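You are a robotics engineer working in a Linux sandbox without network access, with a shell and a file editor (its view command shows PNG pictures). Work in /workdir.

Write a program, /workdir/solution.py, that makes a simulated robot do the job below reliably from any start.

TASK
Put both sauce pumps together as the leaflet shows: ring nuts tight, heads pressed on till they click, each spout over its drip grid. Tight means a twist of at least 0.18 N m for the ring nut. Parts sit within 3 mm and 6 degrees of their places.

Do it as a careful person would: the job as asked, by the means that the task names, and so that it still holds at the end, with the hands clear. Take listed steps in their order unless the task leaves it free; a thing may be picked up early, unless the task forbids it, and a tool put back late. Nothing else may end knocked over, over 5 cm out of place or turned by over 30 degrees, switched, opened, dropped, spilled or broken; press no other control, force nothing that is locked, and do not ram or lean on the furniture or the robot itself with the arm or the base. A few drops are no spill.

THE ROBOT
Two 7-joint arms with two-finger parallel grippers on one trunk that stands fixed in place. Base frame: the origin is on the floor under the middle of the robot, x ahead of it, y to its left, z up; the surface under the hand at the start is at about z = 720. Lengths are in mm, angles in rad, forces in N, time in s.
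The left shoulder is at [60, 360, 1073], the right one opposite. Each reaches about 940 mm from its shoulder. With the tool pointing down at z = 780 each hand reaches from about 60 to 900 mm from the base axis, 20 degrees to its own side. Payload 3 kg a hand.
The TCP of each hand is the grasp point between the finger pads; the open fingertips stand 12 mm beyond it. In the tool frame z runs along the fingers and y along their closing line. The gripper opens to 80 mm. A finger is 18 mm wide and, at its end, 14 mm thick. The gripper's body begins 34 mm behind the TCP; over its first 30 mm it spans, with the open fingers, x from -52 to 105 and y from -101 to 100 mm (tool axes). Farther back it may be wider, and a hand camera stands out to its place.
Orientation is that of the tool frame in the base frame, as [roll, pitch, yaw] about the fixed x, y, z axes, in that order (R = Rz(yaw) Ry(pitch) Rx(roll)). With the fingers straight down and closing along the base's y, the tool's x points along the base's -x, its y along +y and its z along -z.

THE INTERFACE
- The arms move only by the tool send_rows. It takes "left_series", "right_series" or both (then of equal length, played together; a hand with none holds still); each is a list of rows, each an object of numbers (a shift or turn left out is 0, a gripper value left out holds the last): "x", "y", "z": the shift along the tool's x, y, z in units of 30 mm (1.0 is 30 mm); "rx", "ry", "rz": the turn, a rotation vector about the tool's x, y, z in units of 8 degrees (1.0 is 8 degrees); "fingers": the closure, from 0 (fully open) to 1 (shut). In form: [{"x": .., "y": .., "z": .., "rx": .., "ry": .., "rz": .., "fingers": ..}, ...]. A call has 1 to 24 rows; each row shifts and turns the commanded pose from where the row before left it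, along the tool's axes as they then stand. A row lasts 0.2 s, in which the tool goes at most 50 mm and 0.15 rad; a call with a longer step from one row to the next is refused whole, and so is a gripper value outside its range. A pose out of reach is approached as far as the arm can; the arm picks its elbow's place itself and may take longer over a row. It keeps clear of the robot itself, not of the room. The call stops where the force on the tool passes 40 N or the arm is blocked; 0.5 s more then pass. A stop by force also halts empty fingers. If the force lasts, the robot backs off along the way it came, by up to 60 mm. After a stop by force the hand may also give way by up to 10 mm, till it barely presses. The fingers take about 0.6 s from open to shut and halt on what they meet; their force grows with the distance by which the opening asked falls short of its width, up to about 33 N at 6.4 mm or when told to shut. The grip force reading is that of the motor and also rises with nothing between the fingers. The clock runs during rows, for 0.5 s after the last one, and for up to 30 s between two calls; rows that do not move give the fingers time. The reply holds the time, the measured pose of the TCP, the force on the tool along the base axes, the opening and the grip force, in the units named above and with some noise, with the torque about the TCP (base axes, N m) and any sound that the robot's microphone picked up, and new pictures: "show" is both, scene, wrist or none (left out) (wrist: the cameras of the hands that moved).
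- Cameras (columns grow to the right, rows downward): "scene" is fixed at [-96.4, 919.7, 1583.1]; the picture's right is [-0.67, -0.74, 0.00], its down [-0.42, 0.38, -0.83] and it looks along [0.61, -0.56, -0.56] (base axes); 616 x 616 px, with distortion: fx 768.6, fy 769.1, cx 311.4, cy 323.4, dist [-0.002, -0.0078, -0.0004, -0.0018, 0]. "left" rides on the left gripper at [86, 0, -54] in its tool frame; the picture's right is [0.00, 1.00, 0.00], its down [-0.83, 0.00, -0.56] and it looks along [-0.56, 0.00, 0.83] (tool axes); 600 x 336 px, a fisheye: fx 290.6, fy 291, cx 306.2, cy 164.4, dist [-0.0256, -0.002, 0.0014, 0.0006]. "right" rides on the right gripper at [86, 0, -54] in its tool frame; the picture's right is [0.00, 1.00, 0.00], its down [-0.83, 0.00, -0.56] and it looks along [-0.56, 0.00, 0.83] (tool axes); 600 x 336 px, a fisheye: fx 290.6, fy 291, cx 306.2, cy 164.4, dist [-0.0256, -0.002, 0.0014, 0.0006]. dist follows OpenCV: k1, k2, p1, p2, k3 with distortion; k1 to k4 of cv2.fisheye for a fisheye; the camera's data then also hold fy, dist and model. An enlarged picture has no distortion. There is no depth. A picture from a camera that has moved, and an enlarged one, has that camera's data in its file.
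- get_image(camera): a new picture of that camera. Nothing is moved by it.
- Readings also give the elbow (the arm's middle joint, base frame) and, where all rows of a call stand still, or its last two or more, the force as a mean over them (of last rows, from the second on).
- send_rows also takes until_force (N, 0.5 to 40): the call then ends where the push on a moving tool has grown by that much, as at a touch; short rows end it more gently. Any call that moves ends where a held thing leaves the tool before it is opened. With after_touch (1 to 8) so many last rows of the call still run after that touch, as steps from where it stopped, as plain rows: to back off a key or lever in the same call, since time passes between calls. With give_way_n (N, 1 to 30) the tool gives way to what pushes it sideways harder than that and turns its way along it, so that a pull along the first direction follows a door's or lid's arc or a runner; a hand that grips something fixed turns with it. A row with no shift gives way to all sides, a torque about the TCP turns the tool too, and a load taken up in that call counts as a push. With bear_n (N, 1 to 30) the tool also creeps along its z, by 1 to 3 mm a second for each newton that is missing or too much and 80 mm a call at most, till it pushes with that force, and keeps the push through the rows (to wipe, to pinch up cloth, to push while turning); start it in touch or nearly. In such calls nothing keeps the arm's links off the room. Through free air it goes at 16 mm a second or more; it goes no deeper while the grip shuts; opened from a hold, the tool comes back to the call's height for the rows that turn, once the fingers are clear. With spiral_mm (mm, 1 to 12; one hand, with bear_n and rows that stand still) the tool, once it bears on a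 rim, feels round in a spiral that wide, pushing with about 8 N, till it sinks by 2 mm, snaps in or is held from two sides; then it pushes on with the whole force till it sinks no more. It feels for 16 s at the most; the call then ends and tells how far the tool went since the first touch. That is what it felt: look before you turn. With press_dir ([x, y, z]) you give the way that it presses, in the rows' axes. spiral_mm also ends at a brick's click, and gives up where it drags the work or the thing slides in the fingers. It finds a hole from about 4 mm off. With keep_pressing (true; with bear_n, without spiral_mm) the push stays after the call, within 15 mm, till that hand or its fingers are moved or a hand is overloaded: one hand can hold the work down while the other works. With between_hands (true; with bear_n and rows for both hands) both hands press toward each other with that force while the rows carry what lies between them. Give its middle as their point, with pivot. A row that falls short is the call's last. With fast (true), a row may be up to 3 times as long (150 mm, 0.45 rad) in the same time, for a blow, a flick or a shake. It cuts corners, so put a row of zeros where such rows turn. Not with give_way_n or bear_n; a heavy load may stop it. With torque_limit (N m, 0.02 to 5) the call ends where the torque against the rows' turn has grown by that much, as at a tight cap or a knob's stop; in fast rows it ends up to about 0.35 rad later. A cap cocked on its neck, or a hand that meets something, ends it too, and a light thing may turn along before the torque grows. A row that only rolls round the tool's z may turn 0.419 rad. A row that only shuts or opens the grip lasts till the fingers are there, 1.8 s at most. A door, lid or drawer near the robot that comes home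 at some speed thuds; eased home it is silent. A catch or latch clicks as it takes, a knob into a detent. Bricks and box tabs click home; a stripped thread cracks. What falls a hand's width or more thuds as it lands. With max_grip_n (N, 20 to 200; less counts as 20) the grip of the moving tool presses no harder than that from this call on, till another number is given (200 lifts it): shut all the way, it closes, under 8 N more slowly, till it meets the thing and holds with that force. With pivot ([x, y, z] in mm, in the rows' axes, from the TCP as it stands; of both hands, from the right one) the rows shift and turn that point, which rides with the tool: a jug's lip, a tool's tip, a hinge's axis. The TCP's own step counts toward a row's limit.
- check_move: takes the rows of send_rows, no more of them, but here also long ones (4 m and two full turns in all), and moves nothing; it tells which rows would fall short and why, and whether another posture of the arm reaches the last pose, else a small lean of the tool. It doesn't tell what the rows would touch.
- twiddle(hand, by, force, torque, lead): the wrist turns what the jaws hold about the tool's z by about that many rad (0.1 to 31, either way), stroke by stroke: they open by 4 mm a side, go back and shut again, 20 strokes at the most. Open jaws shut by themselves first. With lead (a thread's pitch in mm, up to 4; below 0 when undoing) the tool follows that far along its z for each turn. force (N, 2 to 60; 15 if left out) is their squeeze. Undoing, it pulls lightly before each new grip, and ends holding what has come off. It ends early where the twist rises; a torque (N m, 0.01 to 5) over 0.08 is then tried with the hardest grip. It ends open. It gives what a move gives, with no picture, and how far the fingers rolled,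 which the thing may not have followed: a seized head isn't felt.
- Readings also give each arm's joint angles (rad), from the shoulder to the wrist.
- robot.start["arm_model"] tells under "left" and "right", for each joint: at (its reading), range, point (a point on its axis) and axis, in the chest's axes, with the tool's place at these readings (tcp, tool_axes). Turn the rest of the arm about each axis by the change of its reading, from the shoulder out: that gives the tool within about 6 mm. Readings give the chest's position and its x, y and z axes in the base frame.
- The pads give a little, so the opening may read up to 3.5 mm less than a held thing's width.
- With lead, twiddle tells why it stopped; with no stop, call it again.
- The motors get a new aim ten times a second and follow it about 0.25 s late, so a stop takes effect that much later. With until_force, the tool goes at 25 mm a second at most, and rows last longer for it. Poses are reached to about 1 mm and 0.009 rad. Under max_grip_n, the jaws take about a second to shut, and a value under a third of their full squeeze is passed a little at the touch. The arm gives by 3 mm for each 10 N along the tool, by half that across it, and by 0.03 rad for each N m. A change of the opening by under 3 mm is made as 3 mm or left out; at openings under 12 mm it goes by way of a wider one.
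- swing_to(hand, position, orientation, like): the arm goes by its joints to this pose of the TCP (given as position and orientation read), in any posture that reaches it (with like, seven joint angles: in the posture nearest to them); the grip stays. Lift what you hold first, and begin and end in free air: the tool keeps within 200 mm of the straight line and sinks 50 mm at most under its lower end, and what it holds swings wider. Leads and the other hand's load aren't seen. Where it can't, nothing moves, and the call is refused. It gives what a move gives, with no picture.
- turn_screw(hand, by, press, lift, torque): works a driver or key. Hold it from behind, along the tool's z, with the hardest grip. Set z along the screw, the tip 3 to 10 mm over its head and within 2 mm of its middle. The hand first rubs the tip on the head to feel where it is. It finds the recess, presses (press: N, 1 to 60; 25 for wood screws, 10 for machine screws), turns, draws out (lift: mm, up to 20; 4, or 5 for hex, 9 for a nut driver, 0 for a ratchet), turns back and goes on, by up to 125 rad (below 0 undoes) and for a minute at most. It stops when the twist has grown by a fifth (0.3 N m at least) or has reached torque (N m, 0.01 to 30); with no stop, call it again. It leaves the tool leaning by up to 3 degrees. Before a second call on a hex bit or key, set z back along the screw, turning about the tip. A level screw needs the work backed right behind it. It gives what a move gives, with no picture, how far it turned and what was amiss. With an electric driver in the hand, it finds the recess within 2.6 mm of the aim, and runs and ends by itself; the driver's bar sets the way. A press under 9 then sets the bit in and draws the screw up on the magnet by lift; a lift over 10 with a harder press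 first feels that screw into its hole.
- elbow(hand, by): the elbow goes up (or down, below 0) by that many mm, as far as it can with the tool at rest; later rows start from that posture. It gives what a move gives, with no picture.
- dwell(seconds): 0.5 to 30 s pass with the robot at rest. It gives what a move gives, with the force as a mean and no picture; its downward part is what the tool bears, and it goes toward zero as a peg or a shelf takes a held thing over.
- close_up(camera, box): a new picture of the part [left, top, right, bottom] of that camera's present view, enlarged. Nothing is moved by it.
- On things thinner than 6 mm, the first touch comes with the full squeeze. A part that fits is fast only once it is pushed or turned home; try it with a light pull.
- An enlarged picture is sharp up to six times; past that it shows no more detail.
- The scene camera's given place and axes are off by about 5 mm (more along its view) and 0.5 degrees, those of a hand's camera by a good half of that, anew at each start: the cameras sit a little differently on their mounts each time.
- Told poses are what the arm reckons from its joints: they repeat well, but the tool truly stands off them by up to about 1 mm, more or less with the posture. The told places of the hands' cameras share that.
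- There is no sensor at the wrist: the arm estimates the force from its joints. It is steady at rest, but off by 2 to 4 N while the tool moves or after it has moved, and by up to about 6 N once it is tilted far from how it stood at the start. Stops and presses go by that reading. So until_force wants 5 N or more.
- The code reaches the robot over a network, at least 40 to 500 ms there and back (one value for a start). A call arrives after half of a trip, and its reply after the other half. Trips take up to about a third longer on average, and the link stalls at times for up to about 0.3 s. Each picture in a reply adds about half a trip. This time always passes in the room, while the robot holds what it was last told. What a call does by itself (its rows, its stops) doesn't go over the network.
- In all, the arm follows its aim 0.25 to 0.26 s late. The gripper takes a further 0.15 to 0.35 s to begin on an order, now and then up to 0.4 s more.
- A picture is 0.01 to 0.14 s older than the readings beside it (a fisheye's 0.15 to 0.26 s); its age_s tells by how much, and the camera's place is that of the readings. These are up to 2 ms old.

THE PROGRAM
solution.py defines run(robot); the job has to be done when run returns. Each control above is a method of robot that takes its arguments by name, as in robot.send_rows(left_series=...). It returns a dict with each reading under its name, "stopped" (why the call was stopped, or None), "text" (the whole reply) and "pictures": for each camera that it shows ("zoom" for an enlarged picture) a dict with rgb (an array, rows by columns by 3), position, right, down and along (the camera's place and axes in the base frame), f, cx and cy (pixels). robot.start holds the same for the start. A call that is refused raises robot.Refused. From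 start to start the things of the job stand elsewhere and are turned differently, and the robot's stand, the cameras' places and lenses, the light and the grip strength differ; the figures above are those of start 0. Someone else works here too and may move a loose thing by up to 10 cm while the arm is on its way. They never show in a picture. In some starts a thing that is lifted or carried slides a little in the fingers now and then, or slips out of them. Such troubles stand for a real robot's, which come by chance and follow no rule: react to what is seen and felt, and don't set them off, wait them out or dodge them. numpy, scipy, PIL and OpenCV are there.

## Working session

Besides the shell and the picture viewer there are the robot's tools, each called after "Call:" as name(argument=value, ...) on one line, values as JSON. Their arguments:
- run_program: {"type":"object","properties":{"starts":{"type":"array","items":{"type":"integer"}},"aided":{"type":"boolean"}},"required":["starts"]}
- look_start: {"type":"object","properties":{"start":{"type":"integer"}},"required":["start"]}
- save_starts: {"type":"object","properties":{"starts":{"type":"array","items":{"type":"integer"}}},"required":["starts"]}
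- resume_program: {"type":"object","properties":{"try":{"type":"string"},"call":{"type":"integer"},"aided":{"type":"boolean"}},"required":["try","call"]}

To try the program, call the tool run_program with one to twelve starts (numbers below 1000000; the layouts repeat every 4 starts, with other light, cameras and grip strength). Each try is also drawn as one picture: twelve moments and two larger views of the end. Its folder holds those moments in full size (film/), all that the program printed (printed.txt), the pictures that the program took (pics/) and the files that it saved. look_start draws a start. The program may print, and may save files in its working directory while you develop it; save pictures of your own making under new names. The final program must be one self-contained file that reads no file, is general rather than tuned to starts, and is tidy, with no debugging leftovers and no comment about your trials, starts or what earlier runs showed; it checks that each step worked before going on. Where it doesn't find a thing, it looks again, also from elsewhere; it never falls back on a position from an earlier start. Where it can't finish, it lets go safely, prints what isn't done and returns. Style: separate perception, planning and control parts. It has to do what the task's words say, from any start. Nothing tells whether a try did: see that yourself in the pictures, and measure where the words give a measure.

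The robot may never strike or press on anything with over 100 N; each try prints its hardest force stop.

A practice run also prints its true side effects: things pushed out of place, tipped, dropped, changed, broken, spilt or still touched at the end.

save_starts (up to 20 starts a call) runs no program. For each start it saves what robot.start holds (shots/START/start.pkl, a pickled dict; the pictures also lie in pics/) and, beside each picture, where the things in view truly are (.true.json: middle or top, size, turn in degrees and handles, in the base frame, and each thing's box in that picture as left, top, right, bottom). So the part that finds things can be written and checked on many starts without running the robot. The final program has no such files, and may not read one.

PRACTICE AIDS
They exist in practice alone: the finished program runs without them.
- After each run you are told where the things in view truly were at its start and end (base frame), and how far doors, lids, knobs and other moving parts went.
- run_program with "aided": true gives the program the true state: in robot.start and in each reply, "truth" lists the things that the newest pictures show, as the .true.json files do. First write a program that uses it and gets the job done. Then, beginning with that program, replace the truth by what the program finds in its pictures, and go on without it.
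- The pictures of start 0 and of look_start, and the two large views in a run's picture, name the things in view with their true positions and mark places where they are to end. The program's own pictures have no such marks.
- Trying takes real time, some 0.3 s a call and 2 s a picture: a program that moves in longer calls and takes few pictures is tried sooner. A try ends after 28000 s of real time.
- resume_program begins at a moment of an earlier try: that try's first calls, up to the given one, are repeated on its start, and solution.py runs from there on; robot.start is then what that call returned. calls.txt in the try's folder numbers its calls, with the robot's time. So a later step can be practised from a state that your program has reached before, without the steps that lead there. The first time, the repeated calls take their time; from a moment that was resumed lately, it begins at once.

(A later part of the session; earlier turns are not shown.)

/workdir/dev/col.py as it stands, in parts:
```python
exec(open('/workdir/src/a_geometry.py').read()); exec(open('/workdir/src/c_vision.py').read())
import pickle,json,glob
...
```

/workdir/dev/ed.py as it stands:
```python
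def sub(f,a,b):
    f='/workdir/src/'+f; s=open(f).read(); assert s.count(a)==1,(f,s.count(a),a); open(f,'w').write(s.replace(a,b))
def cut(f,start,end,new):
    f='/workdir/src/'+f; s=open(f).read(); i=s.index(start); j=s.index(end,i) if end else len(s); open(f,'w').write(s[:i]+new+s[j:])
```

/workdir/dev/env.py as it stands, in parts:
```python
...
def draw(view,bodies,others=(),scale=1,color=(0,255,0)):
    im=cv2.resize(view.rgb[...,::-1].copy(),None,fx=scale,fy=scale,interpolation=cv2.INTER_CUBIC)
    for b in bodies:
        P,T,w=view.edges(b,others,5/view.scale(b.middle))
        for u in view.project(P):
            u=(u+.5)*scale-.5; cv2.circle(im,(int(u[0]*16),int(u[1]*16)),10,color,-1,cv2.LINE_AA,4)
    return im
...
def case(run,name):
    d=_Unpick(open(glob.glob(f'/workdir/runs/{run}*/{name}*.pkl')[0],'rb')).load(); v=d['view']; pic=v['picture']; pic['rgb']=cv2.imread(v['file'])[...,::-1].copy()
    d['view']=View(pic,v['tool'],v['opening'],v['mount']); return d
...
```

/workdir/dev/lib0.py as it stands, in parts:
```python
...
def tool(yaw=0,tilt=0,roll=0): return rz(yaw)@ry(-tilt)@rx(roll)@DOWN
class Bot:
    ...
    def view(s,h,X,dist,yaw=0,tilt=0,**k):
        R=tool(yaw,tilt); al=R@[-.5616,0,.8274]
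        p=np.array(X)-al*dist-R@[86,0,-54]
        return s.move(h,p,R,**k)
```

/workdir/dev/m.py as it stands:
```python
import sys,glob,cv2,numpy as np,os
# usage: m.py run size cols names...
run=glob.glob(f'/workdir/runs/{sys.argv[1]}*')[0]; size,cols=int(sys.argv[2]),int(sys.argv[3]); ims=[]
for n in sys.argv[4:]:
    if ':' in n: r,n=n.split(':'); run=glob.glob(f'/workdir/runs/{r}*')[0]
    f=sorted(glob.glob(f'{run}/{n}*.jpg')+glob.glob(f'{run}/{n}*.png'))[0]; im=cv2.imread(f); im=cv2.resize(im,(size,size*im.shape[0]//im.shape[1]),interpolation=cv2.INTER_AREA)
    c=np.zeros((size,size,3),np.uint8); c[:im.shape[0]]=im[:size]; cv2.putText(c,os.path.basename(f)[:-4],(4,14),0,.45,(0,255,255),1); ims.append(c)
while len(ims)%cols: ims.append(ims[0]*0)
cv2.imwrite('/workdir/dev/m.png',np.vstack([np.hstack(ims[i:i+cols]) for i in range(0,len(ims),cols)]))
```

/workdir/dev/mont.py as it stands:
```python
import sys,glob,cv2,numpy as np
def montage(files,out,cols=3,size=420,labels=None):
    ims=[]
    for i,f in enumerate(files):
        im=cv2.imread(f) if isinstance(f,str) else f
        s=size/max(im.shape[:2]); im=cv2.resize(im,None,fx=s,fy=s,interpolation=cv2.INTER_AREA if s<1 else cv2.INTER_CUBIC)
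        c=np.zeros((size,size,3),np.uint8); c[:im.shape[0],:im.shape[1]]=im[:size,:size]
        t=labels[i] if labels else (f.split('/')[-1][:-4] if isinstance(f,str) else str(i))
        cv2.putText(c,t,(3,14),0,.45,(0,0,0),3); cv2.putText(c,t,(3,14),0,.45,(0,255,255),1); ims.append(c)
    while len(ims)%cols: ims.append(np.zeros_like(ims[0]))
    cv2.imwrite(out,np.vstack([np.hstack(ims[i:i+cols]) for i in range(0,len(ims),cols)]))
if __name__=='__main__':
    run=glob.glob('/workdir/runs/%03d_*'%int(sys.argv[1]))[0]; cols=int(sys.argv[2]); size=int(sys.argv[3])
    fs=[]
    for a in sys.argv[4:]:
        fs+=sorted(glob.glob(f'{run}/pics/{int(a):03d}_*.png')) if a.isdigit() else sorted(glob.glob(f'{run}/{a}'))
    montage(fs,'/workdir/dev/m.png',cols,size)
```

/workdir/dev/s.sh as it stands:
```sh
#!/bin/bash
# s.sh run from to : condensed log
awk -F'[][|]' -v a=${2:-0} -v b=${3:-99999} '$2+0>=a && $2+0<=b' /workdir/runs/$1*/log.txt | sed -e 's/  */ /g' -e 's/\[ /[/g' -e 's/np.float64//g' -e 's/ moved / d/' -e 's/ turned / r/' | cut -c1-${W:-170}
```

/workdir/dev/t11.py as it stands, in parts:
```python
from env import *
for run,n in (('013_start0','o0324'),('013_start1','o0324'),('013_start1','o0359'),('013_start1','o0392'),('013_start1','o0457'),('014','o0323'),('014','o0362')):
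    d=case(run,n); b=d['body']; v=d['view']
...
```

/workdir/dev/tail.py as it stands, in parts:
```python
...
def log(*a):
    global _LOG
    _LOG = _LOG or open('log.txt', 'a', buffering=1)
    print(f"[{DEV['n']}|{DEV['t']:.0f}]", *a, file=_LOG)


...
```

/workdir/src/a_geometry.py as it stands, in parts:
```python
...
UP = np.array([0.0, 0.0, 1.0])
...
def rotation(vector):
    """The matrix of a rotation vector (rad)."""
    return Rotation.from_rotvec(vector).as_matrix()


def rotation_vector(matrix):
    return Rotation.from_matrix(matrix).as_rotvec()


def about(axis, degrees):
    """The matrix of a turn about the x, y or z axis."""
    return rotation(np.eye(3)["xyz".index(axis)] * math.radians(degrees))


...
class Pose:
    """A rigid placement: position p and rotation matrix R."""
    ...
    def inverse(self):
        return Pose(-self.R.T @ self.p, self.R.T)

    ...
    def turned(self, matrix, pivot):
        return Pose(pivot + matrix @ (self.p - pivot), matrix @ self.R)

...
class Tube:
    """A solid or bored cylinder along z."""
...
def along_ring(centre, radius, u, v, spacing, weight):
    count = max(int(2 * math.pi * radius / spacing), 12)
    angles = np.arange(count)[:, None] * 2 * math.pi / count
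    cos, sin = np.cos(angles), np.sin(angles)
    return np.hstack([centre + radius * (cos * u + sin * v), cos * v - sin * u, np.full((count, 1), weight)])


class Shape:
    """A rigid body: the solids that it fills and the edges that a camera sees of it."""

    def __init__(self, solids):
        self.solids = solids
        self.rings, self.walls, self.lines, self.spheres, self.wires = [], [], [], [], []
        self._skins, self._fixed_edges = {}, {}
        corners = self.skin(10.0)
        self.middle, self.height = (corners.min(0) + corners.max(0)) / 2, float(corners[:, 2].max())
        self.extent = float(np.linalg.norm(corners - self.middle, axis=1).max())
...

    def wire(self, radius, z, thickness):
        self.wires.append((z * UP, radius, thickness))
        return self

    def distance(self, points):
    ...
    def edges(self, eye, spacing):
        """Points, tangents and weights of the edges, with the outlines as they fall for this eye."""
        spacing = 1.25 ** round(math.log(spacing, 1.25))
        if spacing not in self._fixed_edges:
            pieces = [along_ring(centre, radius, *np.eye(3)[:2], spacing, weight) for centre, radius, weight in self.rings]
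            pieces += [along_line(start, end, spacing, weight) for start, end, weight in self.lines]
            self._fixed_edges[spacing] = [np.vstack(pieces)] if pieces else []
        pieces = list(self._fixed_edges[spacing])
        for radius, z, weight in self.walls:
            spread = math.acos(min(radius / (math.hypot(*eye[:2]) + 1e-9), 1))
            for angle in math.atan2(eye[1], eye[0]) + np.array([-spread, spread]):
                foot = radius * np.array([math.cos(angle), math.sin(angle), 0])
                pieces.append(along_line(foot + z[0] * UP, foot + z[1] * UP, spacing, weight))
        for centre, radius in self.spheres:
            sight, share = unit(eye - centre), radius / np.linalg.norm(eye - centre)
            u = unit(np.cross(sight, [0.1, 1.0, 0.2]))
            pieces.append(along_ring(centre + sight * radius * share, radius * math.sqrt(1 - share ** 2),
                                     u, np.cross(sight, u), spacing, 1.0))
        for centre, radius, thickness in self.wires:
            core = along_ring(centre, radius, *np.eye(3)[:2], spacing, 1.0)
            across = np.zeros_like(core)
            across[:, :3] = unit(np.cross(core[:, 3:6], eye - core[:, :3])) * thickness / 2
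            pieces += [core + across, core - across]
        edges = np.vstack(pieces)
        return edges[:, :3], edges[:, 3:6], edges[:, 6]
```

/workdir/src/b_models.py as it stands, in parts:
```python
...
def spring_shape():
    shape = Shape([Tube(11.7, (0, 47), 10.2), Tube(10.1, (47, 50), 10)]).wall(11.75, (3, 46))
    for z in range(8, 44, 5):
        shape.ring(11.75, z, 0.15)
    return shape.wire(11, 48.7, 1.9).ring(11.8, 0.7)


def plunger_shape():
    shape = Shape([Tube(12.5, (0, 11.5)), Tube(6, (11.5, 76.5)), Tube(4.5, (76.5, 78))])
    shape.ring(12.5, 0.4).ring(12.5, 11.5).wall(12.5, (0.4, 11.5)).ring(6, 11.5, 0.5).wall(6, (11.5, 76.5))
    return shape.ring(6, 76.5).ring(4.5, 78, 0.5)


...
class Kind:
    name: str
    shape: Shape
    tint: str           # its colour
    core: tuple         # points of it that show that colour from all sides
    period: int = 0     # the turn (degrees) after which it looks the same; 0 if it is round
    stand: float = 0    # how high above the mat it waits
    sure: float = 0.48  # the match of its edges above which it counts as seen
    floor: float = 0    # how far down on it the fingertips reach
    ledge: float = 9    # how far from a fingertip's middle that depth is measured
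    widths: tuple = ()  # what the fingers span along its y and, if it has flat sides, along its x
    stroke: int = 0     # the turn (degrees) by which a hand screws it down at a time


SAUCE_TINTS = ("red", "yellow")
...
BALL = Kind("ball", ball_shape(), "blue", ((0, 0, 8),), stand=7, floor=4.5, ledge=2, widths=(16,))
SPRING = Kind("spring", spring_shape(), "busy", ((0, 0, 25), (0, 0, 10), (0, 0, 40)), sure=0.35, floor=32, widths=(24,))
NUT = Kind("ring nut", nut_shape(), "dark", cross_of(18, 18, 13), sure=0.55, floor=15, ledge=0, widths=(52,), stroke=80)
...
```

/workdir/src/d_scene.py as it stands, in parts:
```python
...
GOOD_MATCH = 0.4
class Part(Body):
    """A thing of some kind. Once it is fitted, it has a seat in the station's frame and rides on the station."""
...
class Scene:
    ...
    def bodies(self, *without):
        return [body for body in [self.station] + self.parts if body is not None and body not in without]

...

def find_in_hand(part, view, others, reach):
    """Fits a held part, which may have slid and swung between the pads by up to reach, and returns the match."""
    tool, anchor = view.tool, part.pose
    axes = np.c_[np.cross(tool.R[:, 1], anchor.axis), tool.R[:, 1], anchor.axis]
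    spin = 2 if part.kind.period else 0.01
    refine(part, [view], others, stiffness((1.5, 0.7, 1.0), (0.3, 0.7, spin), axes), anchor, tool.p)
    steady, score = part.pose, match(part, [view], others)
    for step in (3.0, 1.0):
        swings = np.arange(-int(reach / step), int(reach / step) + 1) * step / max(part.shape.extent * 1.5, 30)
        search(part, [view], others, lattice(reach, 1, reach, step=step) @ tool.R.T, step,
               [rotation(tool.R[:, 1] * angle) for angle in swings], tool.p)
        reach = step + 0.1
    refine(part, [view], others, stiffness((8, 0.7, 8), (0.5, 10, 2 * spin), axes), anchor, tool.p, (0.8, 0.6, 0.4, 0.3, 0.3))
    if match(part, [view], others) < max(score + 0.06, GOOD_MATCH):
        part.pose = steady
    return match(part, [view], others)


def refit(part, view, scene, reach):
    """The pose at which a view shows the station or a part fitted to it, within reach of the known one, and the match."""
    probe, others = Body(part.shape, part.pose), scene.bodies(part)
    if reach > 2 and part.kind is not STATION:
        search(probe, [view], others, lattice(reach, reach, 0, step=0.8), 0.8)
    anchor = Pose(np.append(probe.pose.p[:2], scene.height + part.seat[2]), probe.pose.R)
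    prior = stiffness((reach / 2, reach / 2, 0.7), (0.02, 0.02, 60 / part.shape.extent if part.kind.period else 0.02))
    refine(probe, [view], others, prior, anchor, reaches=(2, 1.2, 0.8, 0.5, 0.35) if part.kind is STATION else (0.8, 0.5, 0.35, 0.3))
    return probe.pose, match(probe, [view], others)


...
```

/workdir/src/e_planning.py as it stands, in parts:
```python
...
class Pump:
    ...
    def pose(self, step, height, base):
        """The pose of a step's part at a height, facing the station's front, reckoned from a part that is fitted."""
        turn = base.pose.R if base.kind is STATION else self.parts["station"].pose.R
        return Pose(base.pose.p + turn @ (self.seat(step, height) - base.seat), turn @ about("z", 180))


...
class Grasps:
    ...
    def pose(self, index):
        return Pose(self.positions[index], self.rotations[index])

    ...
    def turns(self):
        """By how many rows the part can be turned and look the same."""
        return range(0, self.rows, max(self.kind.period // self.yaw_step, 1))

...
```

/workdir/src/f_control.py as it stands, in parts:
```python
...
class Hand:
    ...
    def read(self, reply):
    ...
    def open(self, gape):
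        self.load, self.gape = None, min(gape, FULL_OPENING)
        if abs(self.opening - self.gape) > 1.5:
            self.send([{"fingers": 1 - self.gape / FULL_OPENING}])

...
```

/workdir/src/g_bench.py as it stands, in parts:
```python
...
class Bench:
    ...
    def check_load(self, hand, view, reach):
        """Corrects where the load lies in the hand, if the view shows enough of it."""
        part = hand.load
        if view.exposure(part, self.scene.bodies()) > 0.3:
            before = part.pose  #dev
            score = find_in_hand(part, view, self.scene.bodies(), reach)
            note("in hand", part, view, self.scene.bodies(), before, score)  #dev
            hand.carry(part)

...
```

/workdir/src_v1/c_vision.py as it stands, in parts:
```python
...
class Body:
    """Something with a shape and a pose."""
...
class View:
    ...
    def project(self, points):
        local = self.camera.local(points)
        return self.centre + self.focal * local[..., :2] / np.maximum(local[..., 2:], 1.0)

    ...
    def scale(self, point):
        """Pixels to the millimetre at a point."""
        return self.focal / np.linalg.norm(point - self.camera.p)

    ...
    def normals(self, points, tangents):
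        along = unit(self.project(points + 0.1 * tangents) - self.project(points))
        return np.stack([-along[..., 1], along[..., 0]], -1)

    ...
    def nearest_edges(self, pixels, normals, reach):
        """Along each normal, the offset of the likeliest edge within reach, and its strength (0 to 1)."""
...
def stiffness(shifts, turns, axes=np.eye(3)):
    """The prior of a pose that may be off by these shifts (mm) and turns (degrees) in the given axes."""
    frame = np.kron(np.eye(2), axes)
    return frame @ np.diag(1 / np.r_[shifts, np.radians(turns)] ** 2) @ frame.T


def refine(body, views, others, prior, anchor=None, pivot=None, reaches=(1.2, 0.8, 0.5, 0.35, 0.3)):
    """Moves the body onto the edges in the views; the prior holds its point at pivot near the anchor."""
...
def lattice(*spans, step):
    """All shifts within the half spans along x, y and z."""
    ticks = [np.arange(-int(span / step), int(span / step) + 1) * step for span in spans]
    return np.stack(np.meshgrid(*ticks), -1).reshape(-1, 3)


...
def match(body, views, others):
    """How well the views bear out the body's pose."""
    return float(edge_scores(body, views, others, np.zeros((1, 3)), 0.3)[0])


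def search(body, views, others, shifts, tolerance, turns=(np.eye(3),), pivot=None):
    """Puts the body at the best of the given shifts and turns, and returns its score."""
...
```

```bash
cd /workdir && python3 dev/m.py 019_start0 440 3 o0465_8 o0511_8 o0552_8 o0598_8 019_start1:o0320_6 019_start3:o0120_4; W=260 dev/s.sh 019_start0 466 470;  W=260 dev/s.sh 019_start0 553 559; W=260 dev/s.sh 019_start0 424 431
```

```text
[466|533] send_ l 1 [790.6 131.4 901.7] F [-3. 1.4 2.6] M [0.08 -0.15 -0.07] w 23.5 
[467|536] send_ l 10 {'until_force': 7.0} [790.2 130.8 897.9] F [-2.9 2.5 1.9] M [-0.08 -0.16 -0.13] w 23.5 STOP:stopped in row 10 (left hand): the force on the tool changed by as much as was asked; the commanded pose now lies on the row's line, as far along a
[467|536] * lowered spring True short 28.6 [-2.9 2.5 1.9]
[468|553] send_ l 1 {'bear_n': 8, 'press_dir': [0.5107010529940941, 0.003088807307260244, 0.8597528096727234], 'spiral_mm': 3} [788.8 128.8 897.1] F [1.5 -1. 7.2] M [-0.03 0.12 -0.16] w 23.5 the left tool went since the first touch: [-1.7, -2.1, -1.2] 
[469|554] send_ l 5 {'until_force': 7.0} [788.6 129.3 897. ] F [0.2 1. 0.5] M [0.02 0.09 -0.17] w 23.5 STOP:stopped in row 5 (left hand): the force on the tool changed by as much as was asked; the commanded pose now lies on the row's line, as far along as the 
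[469|554] * lowered spring True short 27.7 [0.2 1. 0.5]
[469|554] * SETBACK the spring does not go to its place
[470|555] send_ l 1 [787.5 128.9 907.8] F [-0.3 0.9 -0.9] M [-0.03 -0.05 -0.1 ] w 23.5 
[553|655] send_ l 1 [792.1 129.6 899.5] F [-1.8 3.4 1.7] M [-0.03 -0.06 -0.25] w 23.3 
[554|656] send_ l 1 [792. 129.6 899.5] F [-1.8 3.3 1.6] M [-0.03 -0.07 -0.24] w 23.3 
[555|658] send_ l 10 {'until_force': 7.0} [791.7 130.2 890.3] F [-3.3 0.6 0.1] M [0.15 -0.25 -0.07] w 23.3 
[556|660] send_ l 6 {'until_force': 7.0} [791.8 129.9 884.5] F [-2.4 0.7 0.8] M [0.19 -0.15 -0.12] w 23.3 STOP:stopped in row 5 (left hand): the force on the tool changed by as much as was asked; the commanded pose now lies on the row's line, as far along as t
[556|660] * lowered spring True short 17.1 [-2.4 0.7 0.8]
[557|664] send_ l 1 {'bear_n': 8, 'press_dir': [0.5063958953649109, 0.007409363515134479, 0.8622692726114453], 'spiral_mm': 3} [792.3 129.6 875.9] F [-0.9 1. 1. ] M [0.08 -0.09 -0.15] w 23.3 STOP:stopped in row 1 (left hand): it sank and bears again, or is hel
[558|665] send_ l 2 {'until_force': 7.0} [793.2 129.7 873.3] F [0.1 0.5 1.8] M [0.11 -0.14 -0.11] w 23.3 
[559|667] send_ l 6 {'until_force': 7.0} [793.1 129.7 872.6] F [0.7 1.5 -0.2] M [0.05 -0.01 -0.12] w 23.3 STOP:stopped in row 6 (left hand): the force on the tool changed by as much as was asked; the commanded pose now lies on the row's line, as far along as t
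[559|667] * lowered spring True short 5.2 [0.7 1.5 -0.2]
[559|667] * SETBACK the spring does not go to its place
[425|491] * confirm spring 0.87 at [776.4 -67.6 722.4] d[0.4 -0.5 -0.4] r[0. 0. 0.] lean 0.0 o0425_9
[426|492] send_ l 1 [777. -67.3 797.7] F [1.5 0.5 1.7] M [-0.04 0.34 -0.06] w 34.1 
[427|494] send_ l 8 {'until_force': 7.0} [776.2 -67.3 768.7] F [-1.9 0.9 0.8] M [-0.11 -0.05 0.03] w 34.1 
[428|495] send_ l 1 {'max_grip_n': 200, 'fingers': 1.0} [776.2 -67.2 768.5] F [-2.1 1.1 0.8] M [-0.12 -0.08 0.04] w 23.5 
[429|496] send_ l 1 [776.6 -67.3 798.7] F [-0.2 2. 0.7] M [-0.13 -0.03 -0.1 ] w 23.5 
[430|498] send_ l 6 [776.9 -67. 963. ] F [-1.6 2.1 0.4] M [-0.14 0.02 -0.18] w 23.5 
[430|498] REFUSED swing_to it found no way there; nothing moved
[430|498] * SETBACK the left arm refused a move: it found no way there; nothing moved
[431|500] send_ l 6 [776.2 -67.1 793.7] F [-0.6 1.2 2.6] M [0.11 0.11 -0.07] w 23.5 
```

View /workdir/dev/m.png

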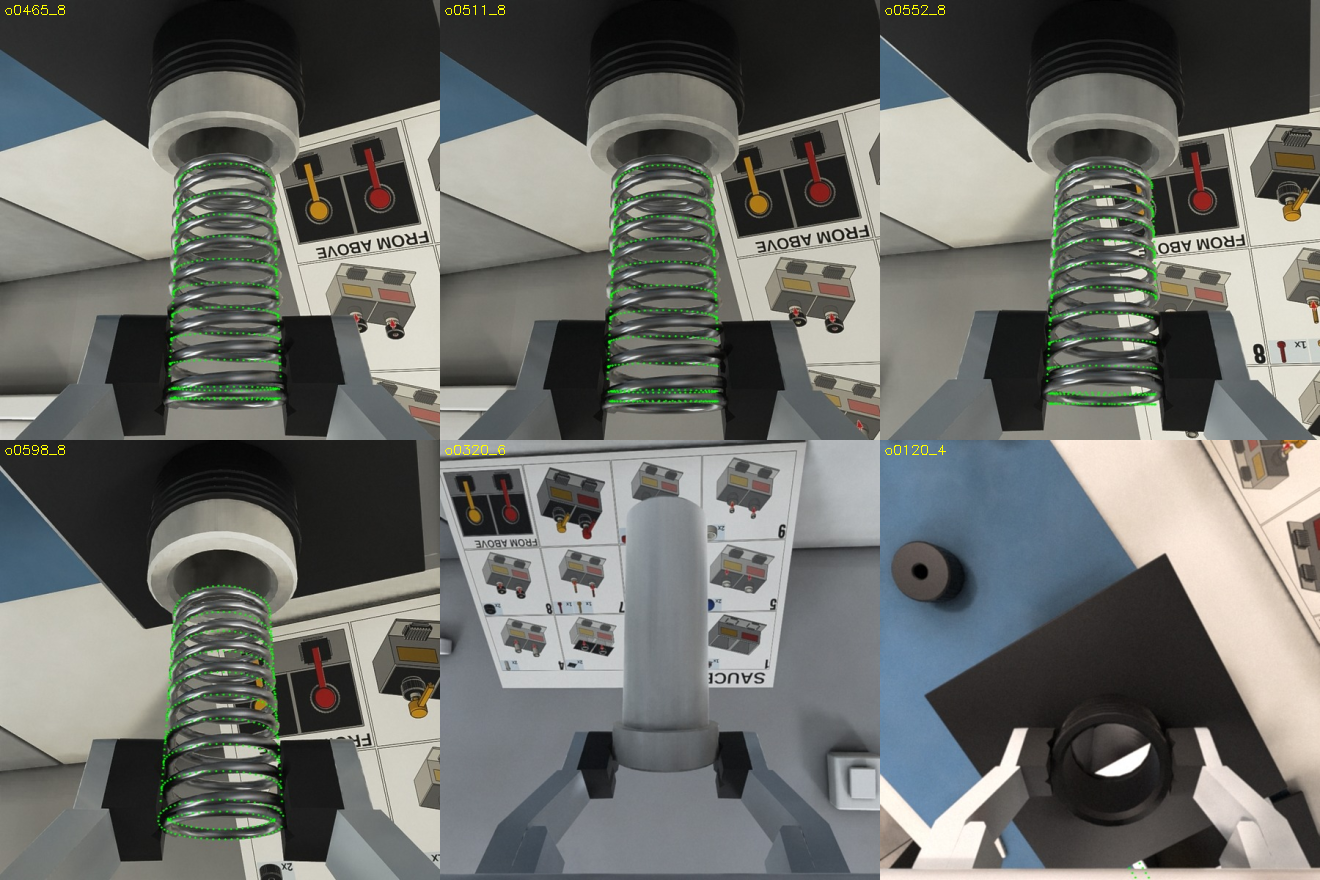

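```bash
cd /workdir && python3 dev/m.py 019_start0 660 2 p0595 p0401; grep -h "in hand" runs/019*/log.txt | sed -e 's/  */ /g' -e 's/\[ /[/g' | awk '{print}' | python3 -c "
import sys,re,collections,numpy as np
D=collections.defaultdict(list)
for l in sys.stdin:
    m=re.search(r'in hand (.*?) (-?\d\.\d\d) at .* moved \[(.*?)\] turned \[(.*?)\]',l); D[m[1].split()[-1]].append((float(m[2]),np.linalg.norm([float(x) for x in m[3].split()]),np.linalg.norm([float(x) for x in m[4].split()])))
for k,v in D.items():
    v=np.array(v); print(k,len(v),'score min %.2f med %.2f'%(v[:,0].min(),np.median(v[:,0])),'shift',np.sort(v[:,1])[-5:].round(1),'turn',np.sort(v[:,2])[-5:].round(1))
"
```

```text
grid 22 score min 0.52 med 0.70 shift [1.  1.1 1.4 1.5 1.6] turn [0.4 0.4 0.4 0.5 0.6]
lid 34 score min 0.70 med 0.84 shift [2.2 2.3 2.3 2.3 2.3] turn [0.9 0.9 0.9 0.9 1. ]
barrel 34 score min 0.65 med 0.74 shift [0.8 1.1 1.2 1.2 2.2] turn [0.5 0.6 0.6 0.6 0.7]
ball 12 score min 0.63 med 0.66 shift [1.1 1.2 1.2 1.2 1.2] turn [0. 0. 0. 0. 0.]
spring 26 score min 0.55 med 0.65 shift [1.4 1.8 2.9 3.2 5.7] turn [ 2.1  3.8  5.5  6.8 11.3]
plunger 12 score min 0.71 med 0.81 shift [0.7 0.7 0.9 1.  1.2] turn [0.2 0.2 0.3 0.4 0.4]
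nut 12 score min 0.70 med 0.81 shift [0.5 0.6 0.8 1.2 1.5] turn [0.2 0.2 0.3 0.3 0.6]
collar 6 score min 0.64 med 0.66 shift [0.3 0.4 0.6 0.7 0.9] turn [0.2 0.3 0.3 0.5 0.7]
head 6 score min 0.57 med 0.66 shift [0.4 0.6 0.8 0.9 2.6] turn [0.2 0.3 0.4 0.5 0.6]
```

View /workdir/dev/m.png

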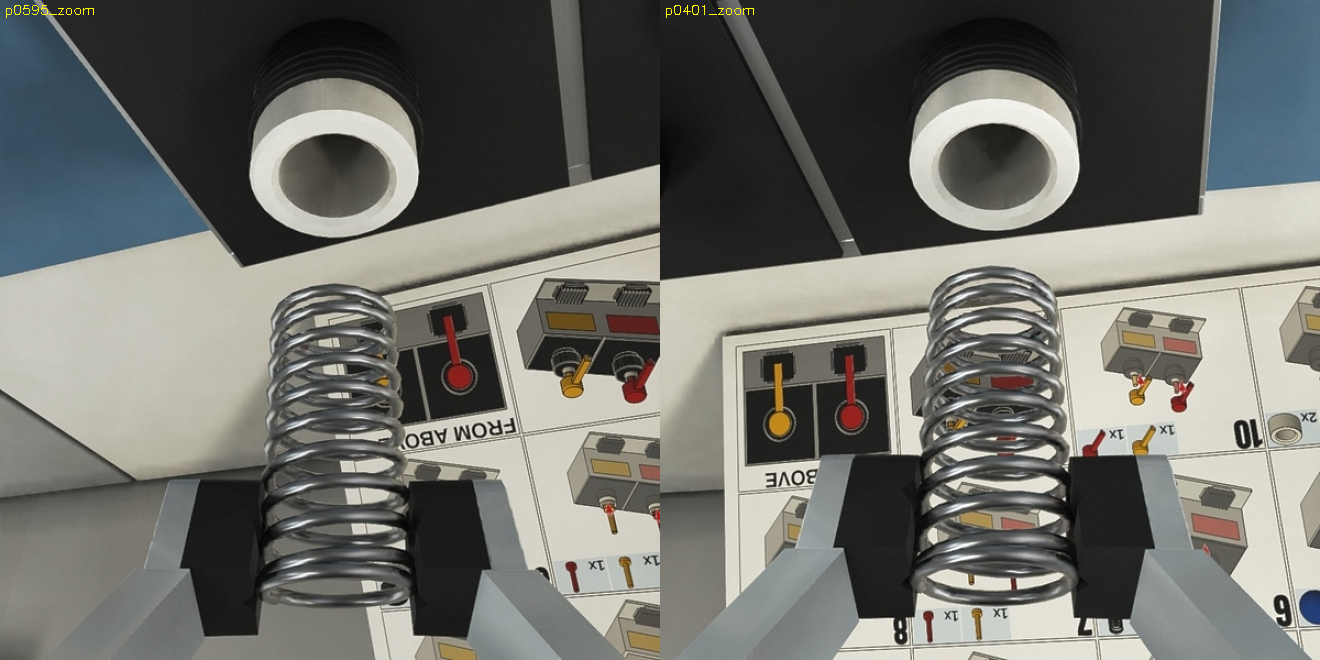

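```bash
cd /workdir/dev && python3 - <<'EOF'
from ed import *
f='a_geometry.py'
sub(f,'''    def wire(self, radius, z, thickness):
        self.wires.append((z * UP, radius, thickness))
        return self
''','''    def wire(self, radius, z, turns, thickness, weight=1.0):
        """A wire wound about the z axis from one height to another."""
        self.wires.append((radius, z, turns, thickness, weight))
        return self
''')
sub(f,'''        for centre, radius, thickness in self.wires:
            core = along_ring(centre, radius, *np.eye(3)[:2], spacing, 1.0)
''','''        for radius, z, turns, thickness, weight in self.wires:
            core = along_helix(radius, z, turns, spacing, weight)
''')
sub(f,'''class Shape:
''','''def along_helix(radius, z, turns, spacing, weight):
    length = 2 * math.pi * radius * turns
    shares = np.arange(0, 1, spacing / length)
    cos, sin = np.cos(2 * math.pi * turns * shares), np.sin(2 * math.pi * turns * shares)
    climb = np.full_like(shares, (z[1] - z[0]) / length)
    return np.c_[radius * cos, radius * sin, z[0] + shares * (z[1] - z[0]), -sin, cos, climb, np.full_like(shares, weight)]


class Shape:
''')
sub('b_models.py','shape.wire(11, 48.7, 1.9).ring','shape.wire(11, (48.7, 48.7), 1, 1.9).ring')
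sub('b_models.py','.wire(11, 48.7, 1.9)\n','.wire(11, (48.7, 48.7), 1, 1.9)\n')
EOF
cat > t12.py <<'EOF'
from env import *
from scipy.optimize import minimize
cases=[case('019_start0',n) for n in ('o0595_6','o0401_3','o0598_8','o0404_5')]
def shape(R,z0,z1,N,t,hand=1):
    s=Shape([Tube(9.,(0,50))]).wire(R,(z0,z0),1,t).wire(R,(z1,z1),1,t)
    return s.wire(R,(z0,z1) if hand>0 else (z1,z0),N,t)
def best(d,sh,ref=False):
    v=d['view']; P=d['body'].pose; r=[]
    for ph in range(0,360,20):
        b=Body(sh,P@Pose(R=about('z',ph))); sc=search(b,[v],[],lattice(0,.6,1.2,step=.6),.4); r.append((sc,ph,b))
    sc,ph,b=max(r,key=lambda x:x[0])
    if ref:
        refine(b,[v],[],stiffness((1,1,1),(1,1,20)),reaches=(.5,.4,.3,.3,.3)); sc=match(b,[v],[])
    return sc,ph,b
for hand in (1,-1):
    for N in (7,8,8.5,9,9.5,10,11):
        print(hand,N,[round(best(d,shape(11,1.1,48.8,N,1.9,hand))[0],2) for d in cases])
EOF
python3 t12.py
```

```text
1 7 [0.5, 0.52, 0.51, 0.5]
1 8 [0.57, 0.56, 0.5, 0.54]
1 8.5 [0.55, 0.58, 0.55, 0.56]
1 9 [0.57, 0.55, 0.62, 0.6]
1 9.5 [0.5, 0.54, 0.52, 0.54]
1 10 [0.51, 0.51, 0.48, 0.51]
1 11 [0.5, 0.5, 0.47, 0.51]
-1 7 [0.45, 0.53, 0.45, 0.5]
-1 8 [0.46, 0.5, 0.46, 0.49]
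-1 8.5 [0.49, 0.49, 0.47, 0.48]
-1 9 [0.47, 0.49, 0.47, 0.48]
-1 9.5 [0.48, 0.51, 0.44, 0.5]
-1 10 [0.47, 0.48, 0.46, 0.47]
-1 11 [0.46, 0.47, 0.42, 0.47]
```

```bash
cd /workdir/dev && cat >> t12.py <<'EOF'
EOF
sed -i '/^for hand in/,$d' t12.py && cat > t13.py <<'EOF'
exec(open('t12.py').read())
def shape2(R,z0,z1,N,t,h0,h1):
    return Shape([Tube(9.,(0,50))]).wire(R,(z0,z0),1,t).wire(R,(z1,z1),1,t).wire(R,(h0,h1),N,t)
x=np.array([11,1.1,48.8,9,1.9,1.1,48.8]); 
bs=[best(d,shape2(*x),True)[2] for d in cases]
def score(x,fit=True):
    out=[]
    for d,b in zip(cases,bs):
        c=Body(shape2(*x),b.pose); refine(c,[d['view']],[],stiffness((1,1,1),(1,1,20)),reaches=(.5,.4,.3,.3)); out.append(match(c,[d['view']],[]))
    return np.mean(out)
steps=np.array([.15,.4,.4,.15,.15,.7,.7]); cur=score(x); print(cur)
for it in range(4):
    for i in range(7):
        for s in (-1,1):
            y=x.copy(); y[i]+=s*steps[i]; v=score(y)
            if v>cur: x,cur=y,v
    print(x,cur)
    if it==1: steps/=2
ims=[]
for d in cases[2:]:
    sc,ph,b=best(d,shape2(*x),True); print(sc,ph); im=draw(d['view'],[b],scale=2); c=(d['view'].project(b.middle)*2).astype(int)
    ims.append(im[max(c[1]-400,0):][:800,c[0]-300:c[0]+300])
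h=min(i.shape[0] for i in ims); cv2.imwrite('m.png',np.hstack([i[:h] for i in ims]))
EOF
python3 t13.py
```

```text
0.6029525593443392
[11.    0.7  48.8   9.    1.75  1.1  48.8 ] 0.6120140801899385
[10.85  1.1  48.8   9.    1.75  1.1  48.8 ] 0.6188578723718201
[10.85  1.1  49.    9.    1.75  1.1  48.8 ] 0.6198718294756163
[10.85  1.1  49.    9.    1.75  1.1  48.8 ] 0.6198718294756163
0.6192166837751294 180
0.5868495375027298 160
```

View /workdir/dev/m.png

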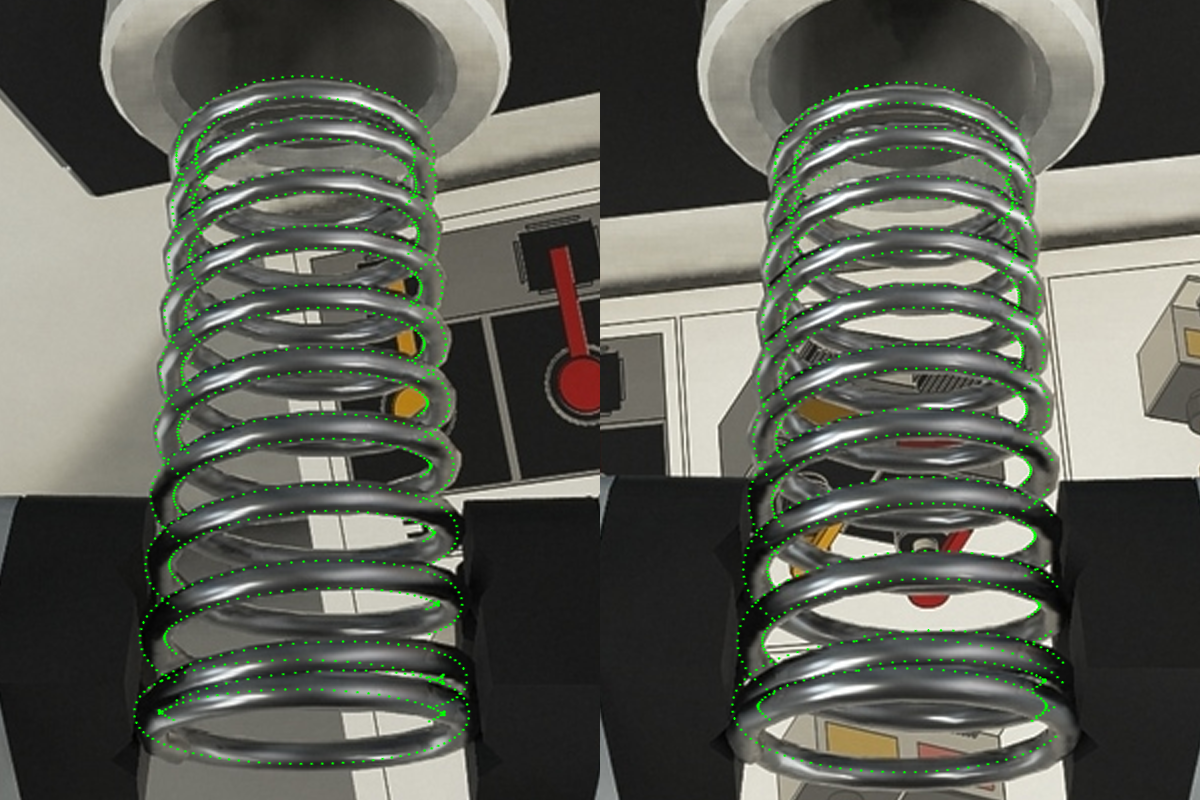

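```bash
cd /workdir/dev && cat > t14.py <<'EOF'
from env import *
import re
def carries(run,kind):
    out=[]; fresh=True
    for l in open(glob.glob(f'/workdir/runs/{run}*/log.txt')[0]):
        if 'max_grip_n' in l: fresh=True
        m=re.search(r'in hand '+kind+r'.* (o\d{4}_\d)',l)
        if m:
            d=case(run,m[1]); d['name']=m[1]
            if fresh: hold=d['view'].tool.inverse()@d['before']; fresh=False
            d['true']=d['view'].tool@hold; out.append(d)
    return out
def helix(wb,wt,wh): return Shape([Tube(9.,(0,46))]).wire(11,(1,1),1,1.9,wb).wire(11,(48.9,48.9),1,1.9,wt).wire(11,(1,48.9),9,1.9,wh)
EOF
cat > t15.py <<'EOF'
exec(open('t14.py').read())
C=carries('019_start0','spring')[::2]+carries('019_start2','spring')[::2]+carries('013_start1','spring')[::2]
sh=helix(3,3,1)
def strength(b,v):
    P,T,w=v.edges(b,[],1.0); px=v.project(P); n=v.normals(P,T); off,s=v.nearest_edges(px,n,0.35*v.scale(b.middle))
    return (w*s*np.exp(-(off/(0.3*v.scale(b.middle)))**2)).sum()/w.sum()
for d in C:
    v=d['view']; row=[]
    for sw in range(-12,13,3):
        P=d['true'].turned(rotation(v.tool.R[:,1]*np.radians(sw)),v.tool.p); r=[]
        for ph in range(0,360,30):
            b=Body(sh,P@Pose(R=about('z',ph))); sc=search(b,[v],[],lattice(1,0,1,step=.5)@v.tool.R.T,.3); r.append((sc,ph,b))
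        sc,ph,b=max(r,key=lambda x:x[0]); row.append(sc)
    print(d['name'],np.array(row))
EOF
python3 t15.py
```

```text
o0397_1 [0.47 0.48 0.51 0.54 0.55 0.55 0.58 0.52 0.45]
o0404_5 [0.47 0.49 0.54 0.56 0.62 0.58 0.49 0.42 0.38]
o0457_4 [0.48 0.48 0.56 0.59 0.62 0.62 0.54 0.52 0.52]
o0465_8 [0.44 0.49 0.54 0.6  0.66 0.64 0.57 0.53 0.52]
o0503_4 [0.48 0.5  0.54 0.57 0.61 0.6  0.55 0.54 0.49]
o0511_8 [0.43 0.46 0.51 0.55 0.6  0.58 0.55 0.49 0.48]
o0545_4 [0.43 0.48 0.51 0.56 0.54 0.55 0.5  0.45 0.41]
o0552_8 [0.43 0.47 0.5  0.59 0.56 0.56 0.51 0.4  0.4 ]
o0592_4 [0.48 0.51 0.54 0.58 0.58 0.59 0.49 0.48 0.45]
o0598_8 [0.47 0.51 0.53 0.59 0.6  0.52 0.47 0.41 0.41]
o0407_1 [0.62 0.63 0.63 0.65 0.66 0.58 0.56 0.48 0.43]
o0436_7 [0.43 0.49 0.53 0.54 0.57 0.54 0.47 0.41 0.39]
o0469_4 [0.49 0.53 0.57 0.61 0.6  0.57 0.45 0.43 0.47]
o0477_8 [0.48 0.57 0.57 0.63 0.65 0.57 0.46 0.43 0.4 ]
o0377_2 [0.44 0.47 0.49 0.54 0.58 0.52 0.49 0.48 0.42]
o0384_6 [0.44 0.47 0.53 0.59 0.63 0.63 0.51 0.45 0.44]
o0439_5 [0.54 0.52 0.48 0.47 0.43 0.37 0.31 0.3  0.33]
o0446_9 [0.52 0.54 0.48 0.48 0.45 0.44 0.39 0.37 0.36]
```

```bash
cd /workdir/dev && python3 - <<'EOF'
from ed import *
cut('d_scene.py','def find_in_hand(','def refit(','''def fit_held(body, view, others, reach, spin):
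    """Fits a held body that may have slid and swung between the pads by up to reach, and returns the match."""
    tool, anchor = view.tool, body.pose
    axes = np.c_[np.cross(tool.R[:, 1], anchor.axis), tool.R[:, 1], anchor.axis]
    if not reach:
        refine(body, [view], others, stiffness((1.5, 0.7, 1.0), (0.3, 0.7, spin), axes), anchor, tool.p)
        return match(body, [view], others)
    for step in (3.0, 1.0):
        swings = np.arange(-int(reach / step), int(reach / step) + 1) * step / max(body.shape.extent * 1.5, 30)
        search(body, [view], others, lattice(reach, 1, reach, step=step) @ tool.R.T, step,
               [rotation(tool.R[:, 1] * angle) for angle in swings], tool.p)
        reach = step + 0.1
    refine(body, [view], others, stiffness((8, 0.7, 8), (0.5, 10, 2 * spin), axes), anchor, tool.p, (0.8, 0.6, 0.4, 0.3, 0.3))
    return match(body, [view], others)


def find_in_hand(part, view, others, reach):
    """Fits a held part and returns the match. It counts as having slid only if the view is clear about that."""
    trials = []
    for shape, slide in itertools.product(part.kind.looks or [part.shape], (0, reach)):
        body = Body(shape, part.pose)
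        score = fit_held(body, view, others, slide, 2 if part.kind.period else 0.01)
        if not slide or score > GOOD_MATCH:
            trials.append((score - 0.06 * bool(slide), body.pose))
    score, part.pose = max(trials, key=lambda trial: trial[0])
    return score


''')
f='b_models.py'
sub(f,'''def plunger_shape''','''def coil_shape(phase):
    """The spring's wire, for one of the ways in which the spring may be turned."""
    shape = Shape([Tube(9, (0, 46))]).wire(11, (1, 1), (0, 1), 3).wire(11, (49, 49), (0, 1), 3)
    return shape.wire(11, (1, 49), (phase, phase + 9))


def plunger_shape''')
sub(f,'shape.wire(11, (48.7, 48.7), 1, 1.9).ring','shape.wire(11, (48.7, 48.7), (0, 1)).ring')
sub(f,'.wire(11, (48.7, 48.7), 1, 1.9)\n','.wire(11, (48.7, 48.7), (0, 1))\n')
sub(f,'''at a time
''','''at a time
    looks: tuple = ()   # finer shapes, of which one shows it as it is seen from close by
''')
sub(f,'sure=0.35, floor=32, widths=(24,))','sure=0.35, floor=32, widths=(24,),\n              looks=tuple(coil_shape(phase / 8) for phase in range(8)))')
f='a_geometry.py'
sub(f,'''    def wire(self, radius, z, turns, thickness, weight=1.0):
        """A wire wound about the z axis from one height to another."""
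        self.wires.append((radius, z, turns, thickness, weight))''','''    def wire(self, radius, z, turns, weight=1.0, thickness=1.9):
        """A wire wound about the z axis, from one height and count of turns to another."""
        self.wires.append((radius, z, turns, thickness, weight))''')
cut(f,'def along_helix','class Shape','''def along_helix(radius, z, turns, spacing, weight):
    length = 2 * math.pi * radius * (turns[1] - turns[0])
    count = int(length / spacing)
    angles, heights = 2 * math.pi * np.linspace(*turns, count), np.linspace(*z, count)
    cos, sin, same = np.cos(angles), np.sin(angles), np.ones(count)
    return np.c_[radius * cos, radius * sin, heights, -sin, cos, same * (z[1] - z[0]) / length, same * weight]


''')
sub('g_bench.py','score = find_in_hand(part, view, self.scene.bodies(), reach)','score = find_in_hand(part, view, self.scene.bodies(part), reach)')
EOF
cat > t15.py <<'EOF'
exec(open('t14.py').read())
C=carries('019_start0','spring')+carries('019_start2','spring')+carries('013_start1','spring')+carries('014','spring')
for d in C:
    v=d['view']; p=Part(SPRING,d['true']); t=time.time(); s=find_in_hand(p,v,[o for o in d['others'] if o is not d['body']],9)
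    print(d['name'],'%.2f'%s,'foot',(p.pose.p-d['true'].p)@v.tool.R,'swing %.1f'%np.degrees(rotation_vector(p.pose.R@d['true'].R.T)@v.tool.R[:,1]),'  old',(d['body'].pose.p-d['true'].p)@v.tool.R,'%.1fs'%(time.time()-t))
EOF
python3 t15.py
```

```text
o0397_1 0.57 foot [-0.34  0.26 -0.11] swing -0.7   old [-0.9   0.42  0.19] 1.0s
o0401_3 0.62 foot [-0.54  0.13 -0.11] swing -0.9   old [-1.02  0.34 -0.19] 1.2s
o0404_5 0.64 foot [-0.37  0.13 -0.02] swing -0.7   old [-1.39  0.39  0.13] 1.4s
o0433_0 0.70 foot [-0.3   0.05 -0.  ] swing -0.7   old [-0.28  0.16  0.2 ] 1.2s
o0457_4 0.59 foot [0.12 0.24 0.09] swing 0.4   old [ 0.35  0.08 -0.23] 0.8s
o0461_6 0.62 foot [0.06 0.33 0.06] swing 0.2   old [-2.3   0.51  1.53] 1.2s
o0465_8 0.65 foot [ 0.24  0.15 -0.12] swing -0.1   old [-1.99  0.42  1.4 ] 1.4s
o0475_0 0.63 foot [ 0.43  0.03 -0.61] swing 8.6   old [ 2.48  0.37 -2.17] 1.2s
o0503_4 0.58 foot [-0.06  0.31  0.  ] swing -0.5   old [-2.58  0.38  1.24] 0.8s
o0507_6 0.58 foot [-0.19  0.34  0.07] swing -0.8   old [-3.05  0.42  1.51] 1.1s
o0511_8 0.59 foot [-0.6   0.22  0.47] swing 0.2   old [-2.63  0.55  1.05] 1.4s
o0524_0 0.61 foot [ 2.92  0.04 -2.62] swing 8.4   old [-2.75  0.56  1.21] 1.1s
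o0545_4 0.57 foot [ 0.09  0.27 -0.36] swing -0.7   old [-0.28  0.6  -1.27] 0.9s
o0548_6 0.59 foot [-0.25  0.33 -0.01] swing -0.3   old [ 0.04  0.83 -1.62] 1.1s
o0552_8 0.59 foot [-0.17  0.26 -0.14] swing -0.3   old [ 0.64  1.06 -2.13] 1.3s
o0566_0 0.64 foot [ 0.15  0.33 -0.11] swing 0.2   old [ 0.53  1.08 -1.77] 1.2s
o0592_4 0.58 foot [-0.32  0.13  0.11] swing -0.6   old [-0.39  0.13 -0.04] 0.9s
o0595_6 0.62 foot [-0.51  0.14  0.24] swing -0.5   old [-0.76  0.37  0.06] 1.1s
o0598_8 0.63 foot [-0.56  0.07  0.19] swing -0.7   old [-0.39  0.44 -0.27] 1.4s
o0407_1 0.66 foot [-0.48  0.12  0.19] swing -0.3   old [-0.73  0.18  0.29] 1.3s
o0433_5 0.59 foot [-0.29  0.2  -0.1 ] swing -0.7   old [-0.18  0.22 -0.34] 0.9s
o0436_7 0.55 foot [-0.31  0.18 -0.09] swing -0.8   old [-0.29  0.34 -0.64] 1.2s
o0439_9 0.52 foot [-0.32  0.09  3.47] swing 15.2   old [-0.34  0.46 -0.93] 1.4s
o0469_4 0.61 foot [-0.41 -0.3   0.16] swing -0.2   old [-0.27  0.09 -1.78] 0.7s
o0473_6 0.65 foot [-0.53 -0.22  0.41] swing -0.5   old [ 0.15  0.06 -1.94] 1.1s
o0477_8 0.60 foot [-0.44 -0.15  0.15] swing -0.1   old [-0.15 -0.03 -1.87] 1.3s
o0377_2 0.51 foot [-0.14  0.44 -0.06] swing -0.4   old [-3.34  1.16  4.55] 0.9s
o0381_4 0.60 foot [-0.34  0.15 -0.1 ] swing -0.5   old [-3.69  1.13  4.73] 1.3s
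o0384_6 0.62 foot [-0.07  0.15 -0.16] swing -0.4   old [-3.76  1.1   4.7 ] 1.5s
o0414_1 0.50 foot [-14.76  -0.05   1.16] swing -15.4   old [-13.21   0.14   0.11] 1.3s
o0439_5 0.49 foot [-8.2   0.86  0.72] swing -11.1   old [-7.57  0.46  0.45] 1.0s
o0442_7 0.50 foot [-10.43   1.12   1.95] swing -9.8   old [-7.4   0.82  0.15] 1.5s
o0446_9 0.47 foot [-10.43  -0.01   8.24] swing 3.0   old [-7.31  0.76 -0.24] 1.5s
o0344_2 0.53 foot [-0.21 -0.09  0.  ] swing -0.8   old [-1.   -0.    0.32] 0.9s
o0347_4 0.52 foot [-0.13  0.11 -0.06] swing -0.5   old [-1.67  0.36  0.43] 1.4s
o0351_6 0.53 foot [-2.66 -0.09  0.42] swing 6.5   old [-1.69  0.44  0.04] 1.5s
```

```bash
cd /workdir/dev && cat > t15.py <<'EOF'
exec(open('t14.py').read())
C=carries('019_start0','spring')+carries('019_start2','spring')+carries('013_start1','spring')+carries('014','spring')
ims=[]
for d in C:
    if d['name'] not in ('o0475_0','o0524_0','o0439_9','o0414_1','o0439_5','o0351_6'): continue
    v=d['view']; oth=[o for o in d['others'] if o is not d['body']]; R=[]
    for slide in (0,9):
        T=[]
        for sh in SPRING.looks:
            b=Body(sh,d['true']); T.append((fit_held(b,v,oth,slide,.01),b))
        R.append(max(T,key=lambda t:t[0]))
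    print(d['name'],[round(r[0],2) for r in R])
    for r in R:
        im=draw(v,[r[1]],scale=1); c=v.project(r[1].middle).astype(int); h=int(42*v.scale(r[1].middle))
        im=cv2.getRectSubPix(im,(h,2*h),tuple(map(float,c))); ims.append(cv2.resize(im,(220,440),interpolation=cv2.INTER_CUBIC))
cv2.imwrite('m.png',np.vstack([np.hstack(ims[:6]),np.hstack(ims[6:])]))
EOF
python3 t15.py
```

```text
o0475_0 [0.57, 0.69]
o0524_0 [0.51, 0.67]
o0439_9 [0.51, 0.58]
o0414_1 [0.33, 0.56]
o0439_5 [0.33, 0.55]
o0351_6 [0.51, 0.59]
```

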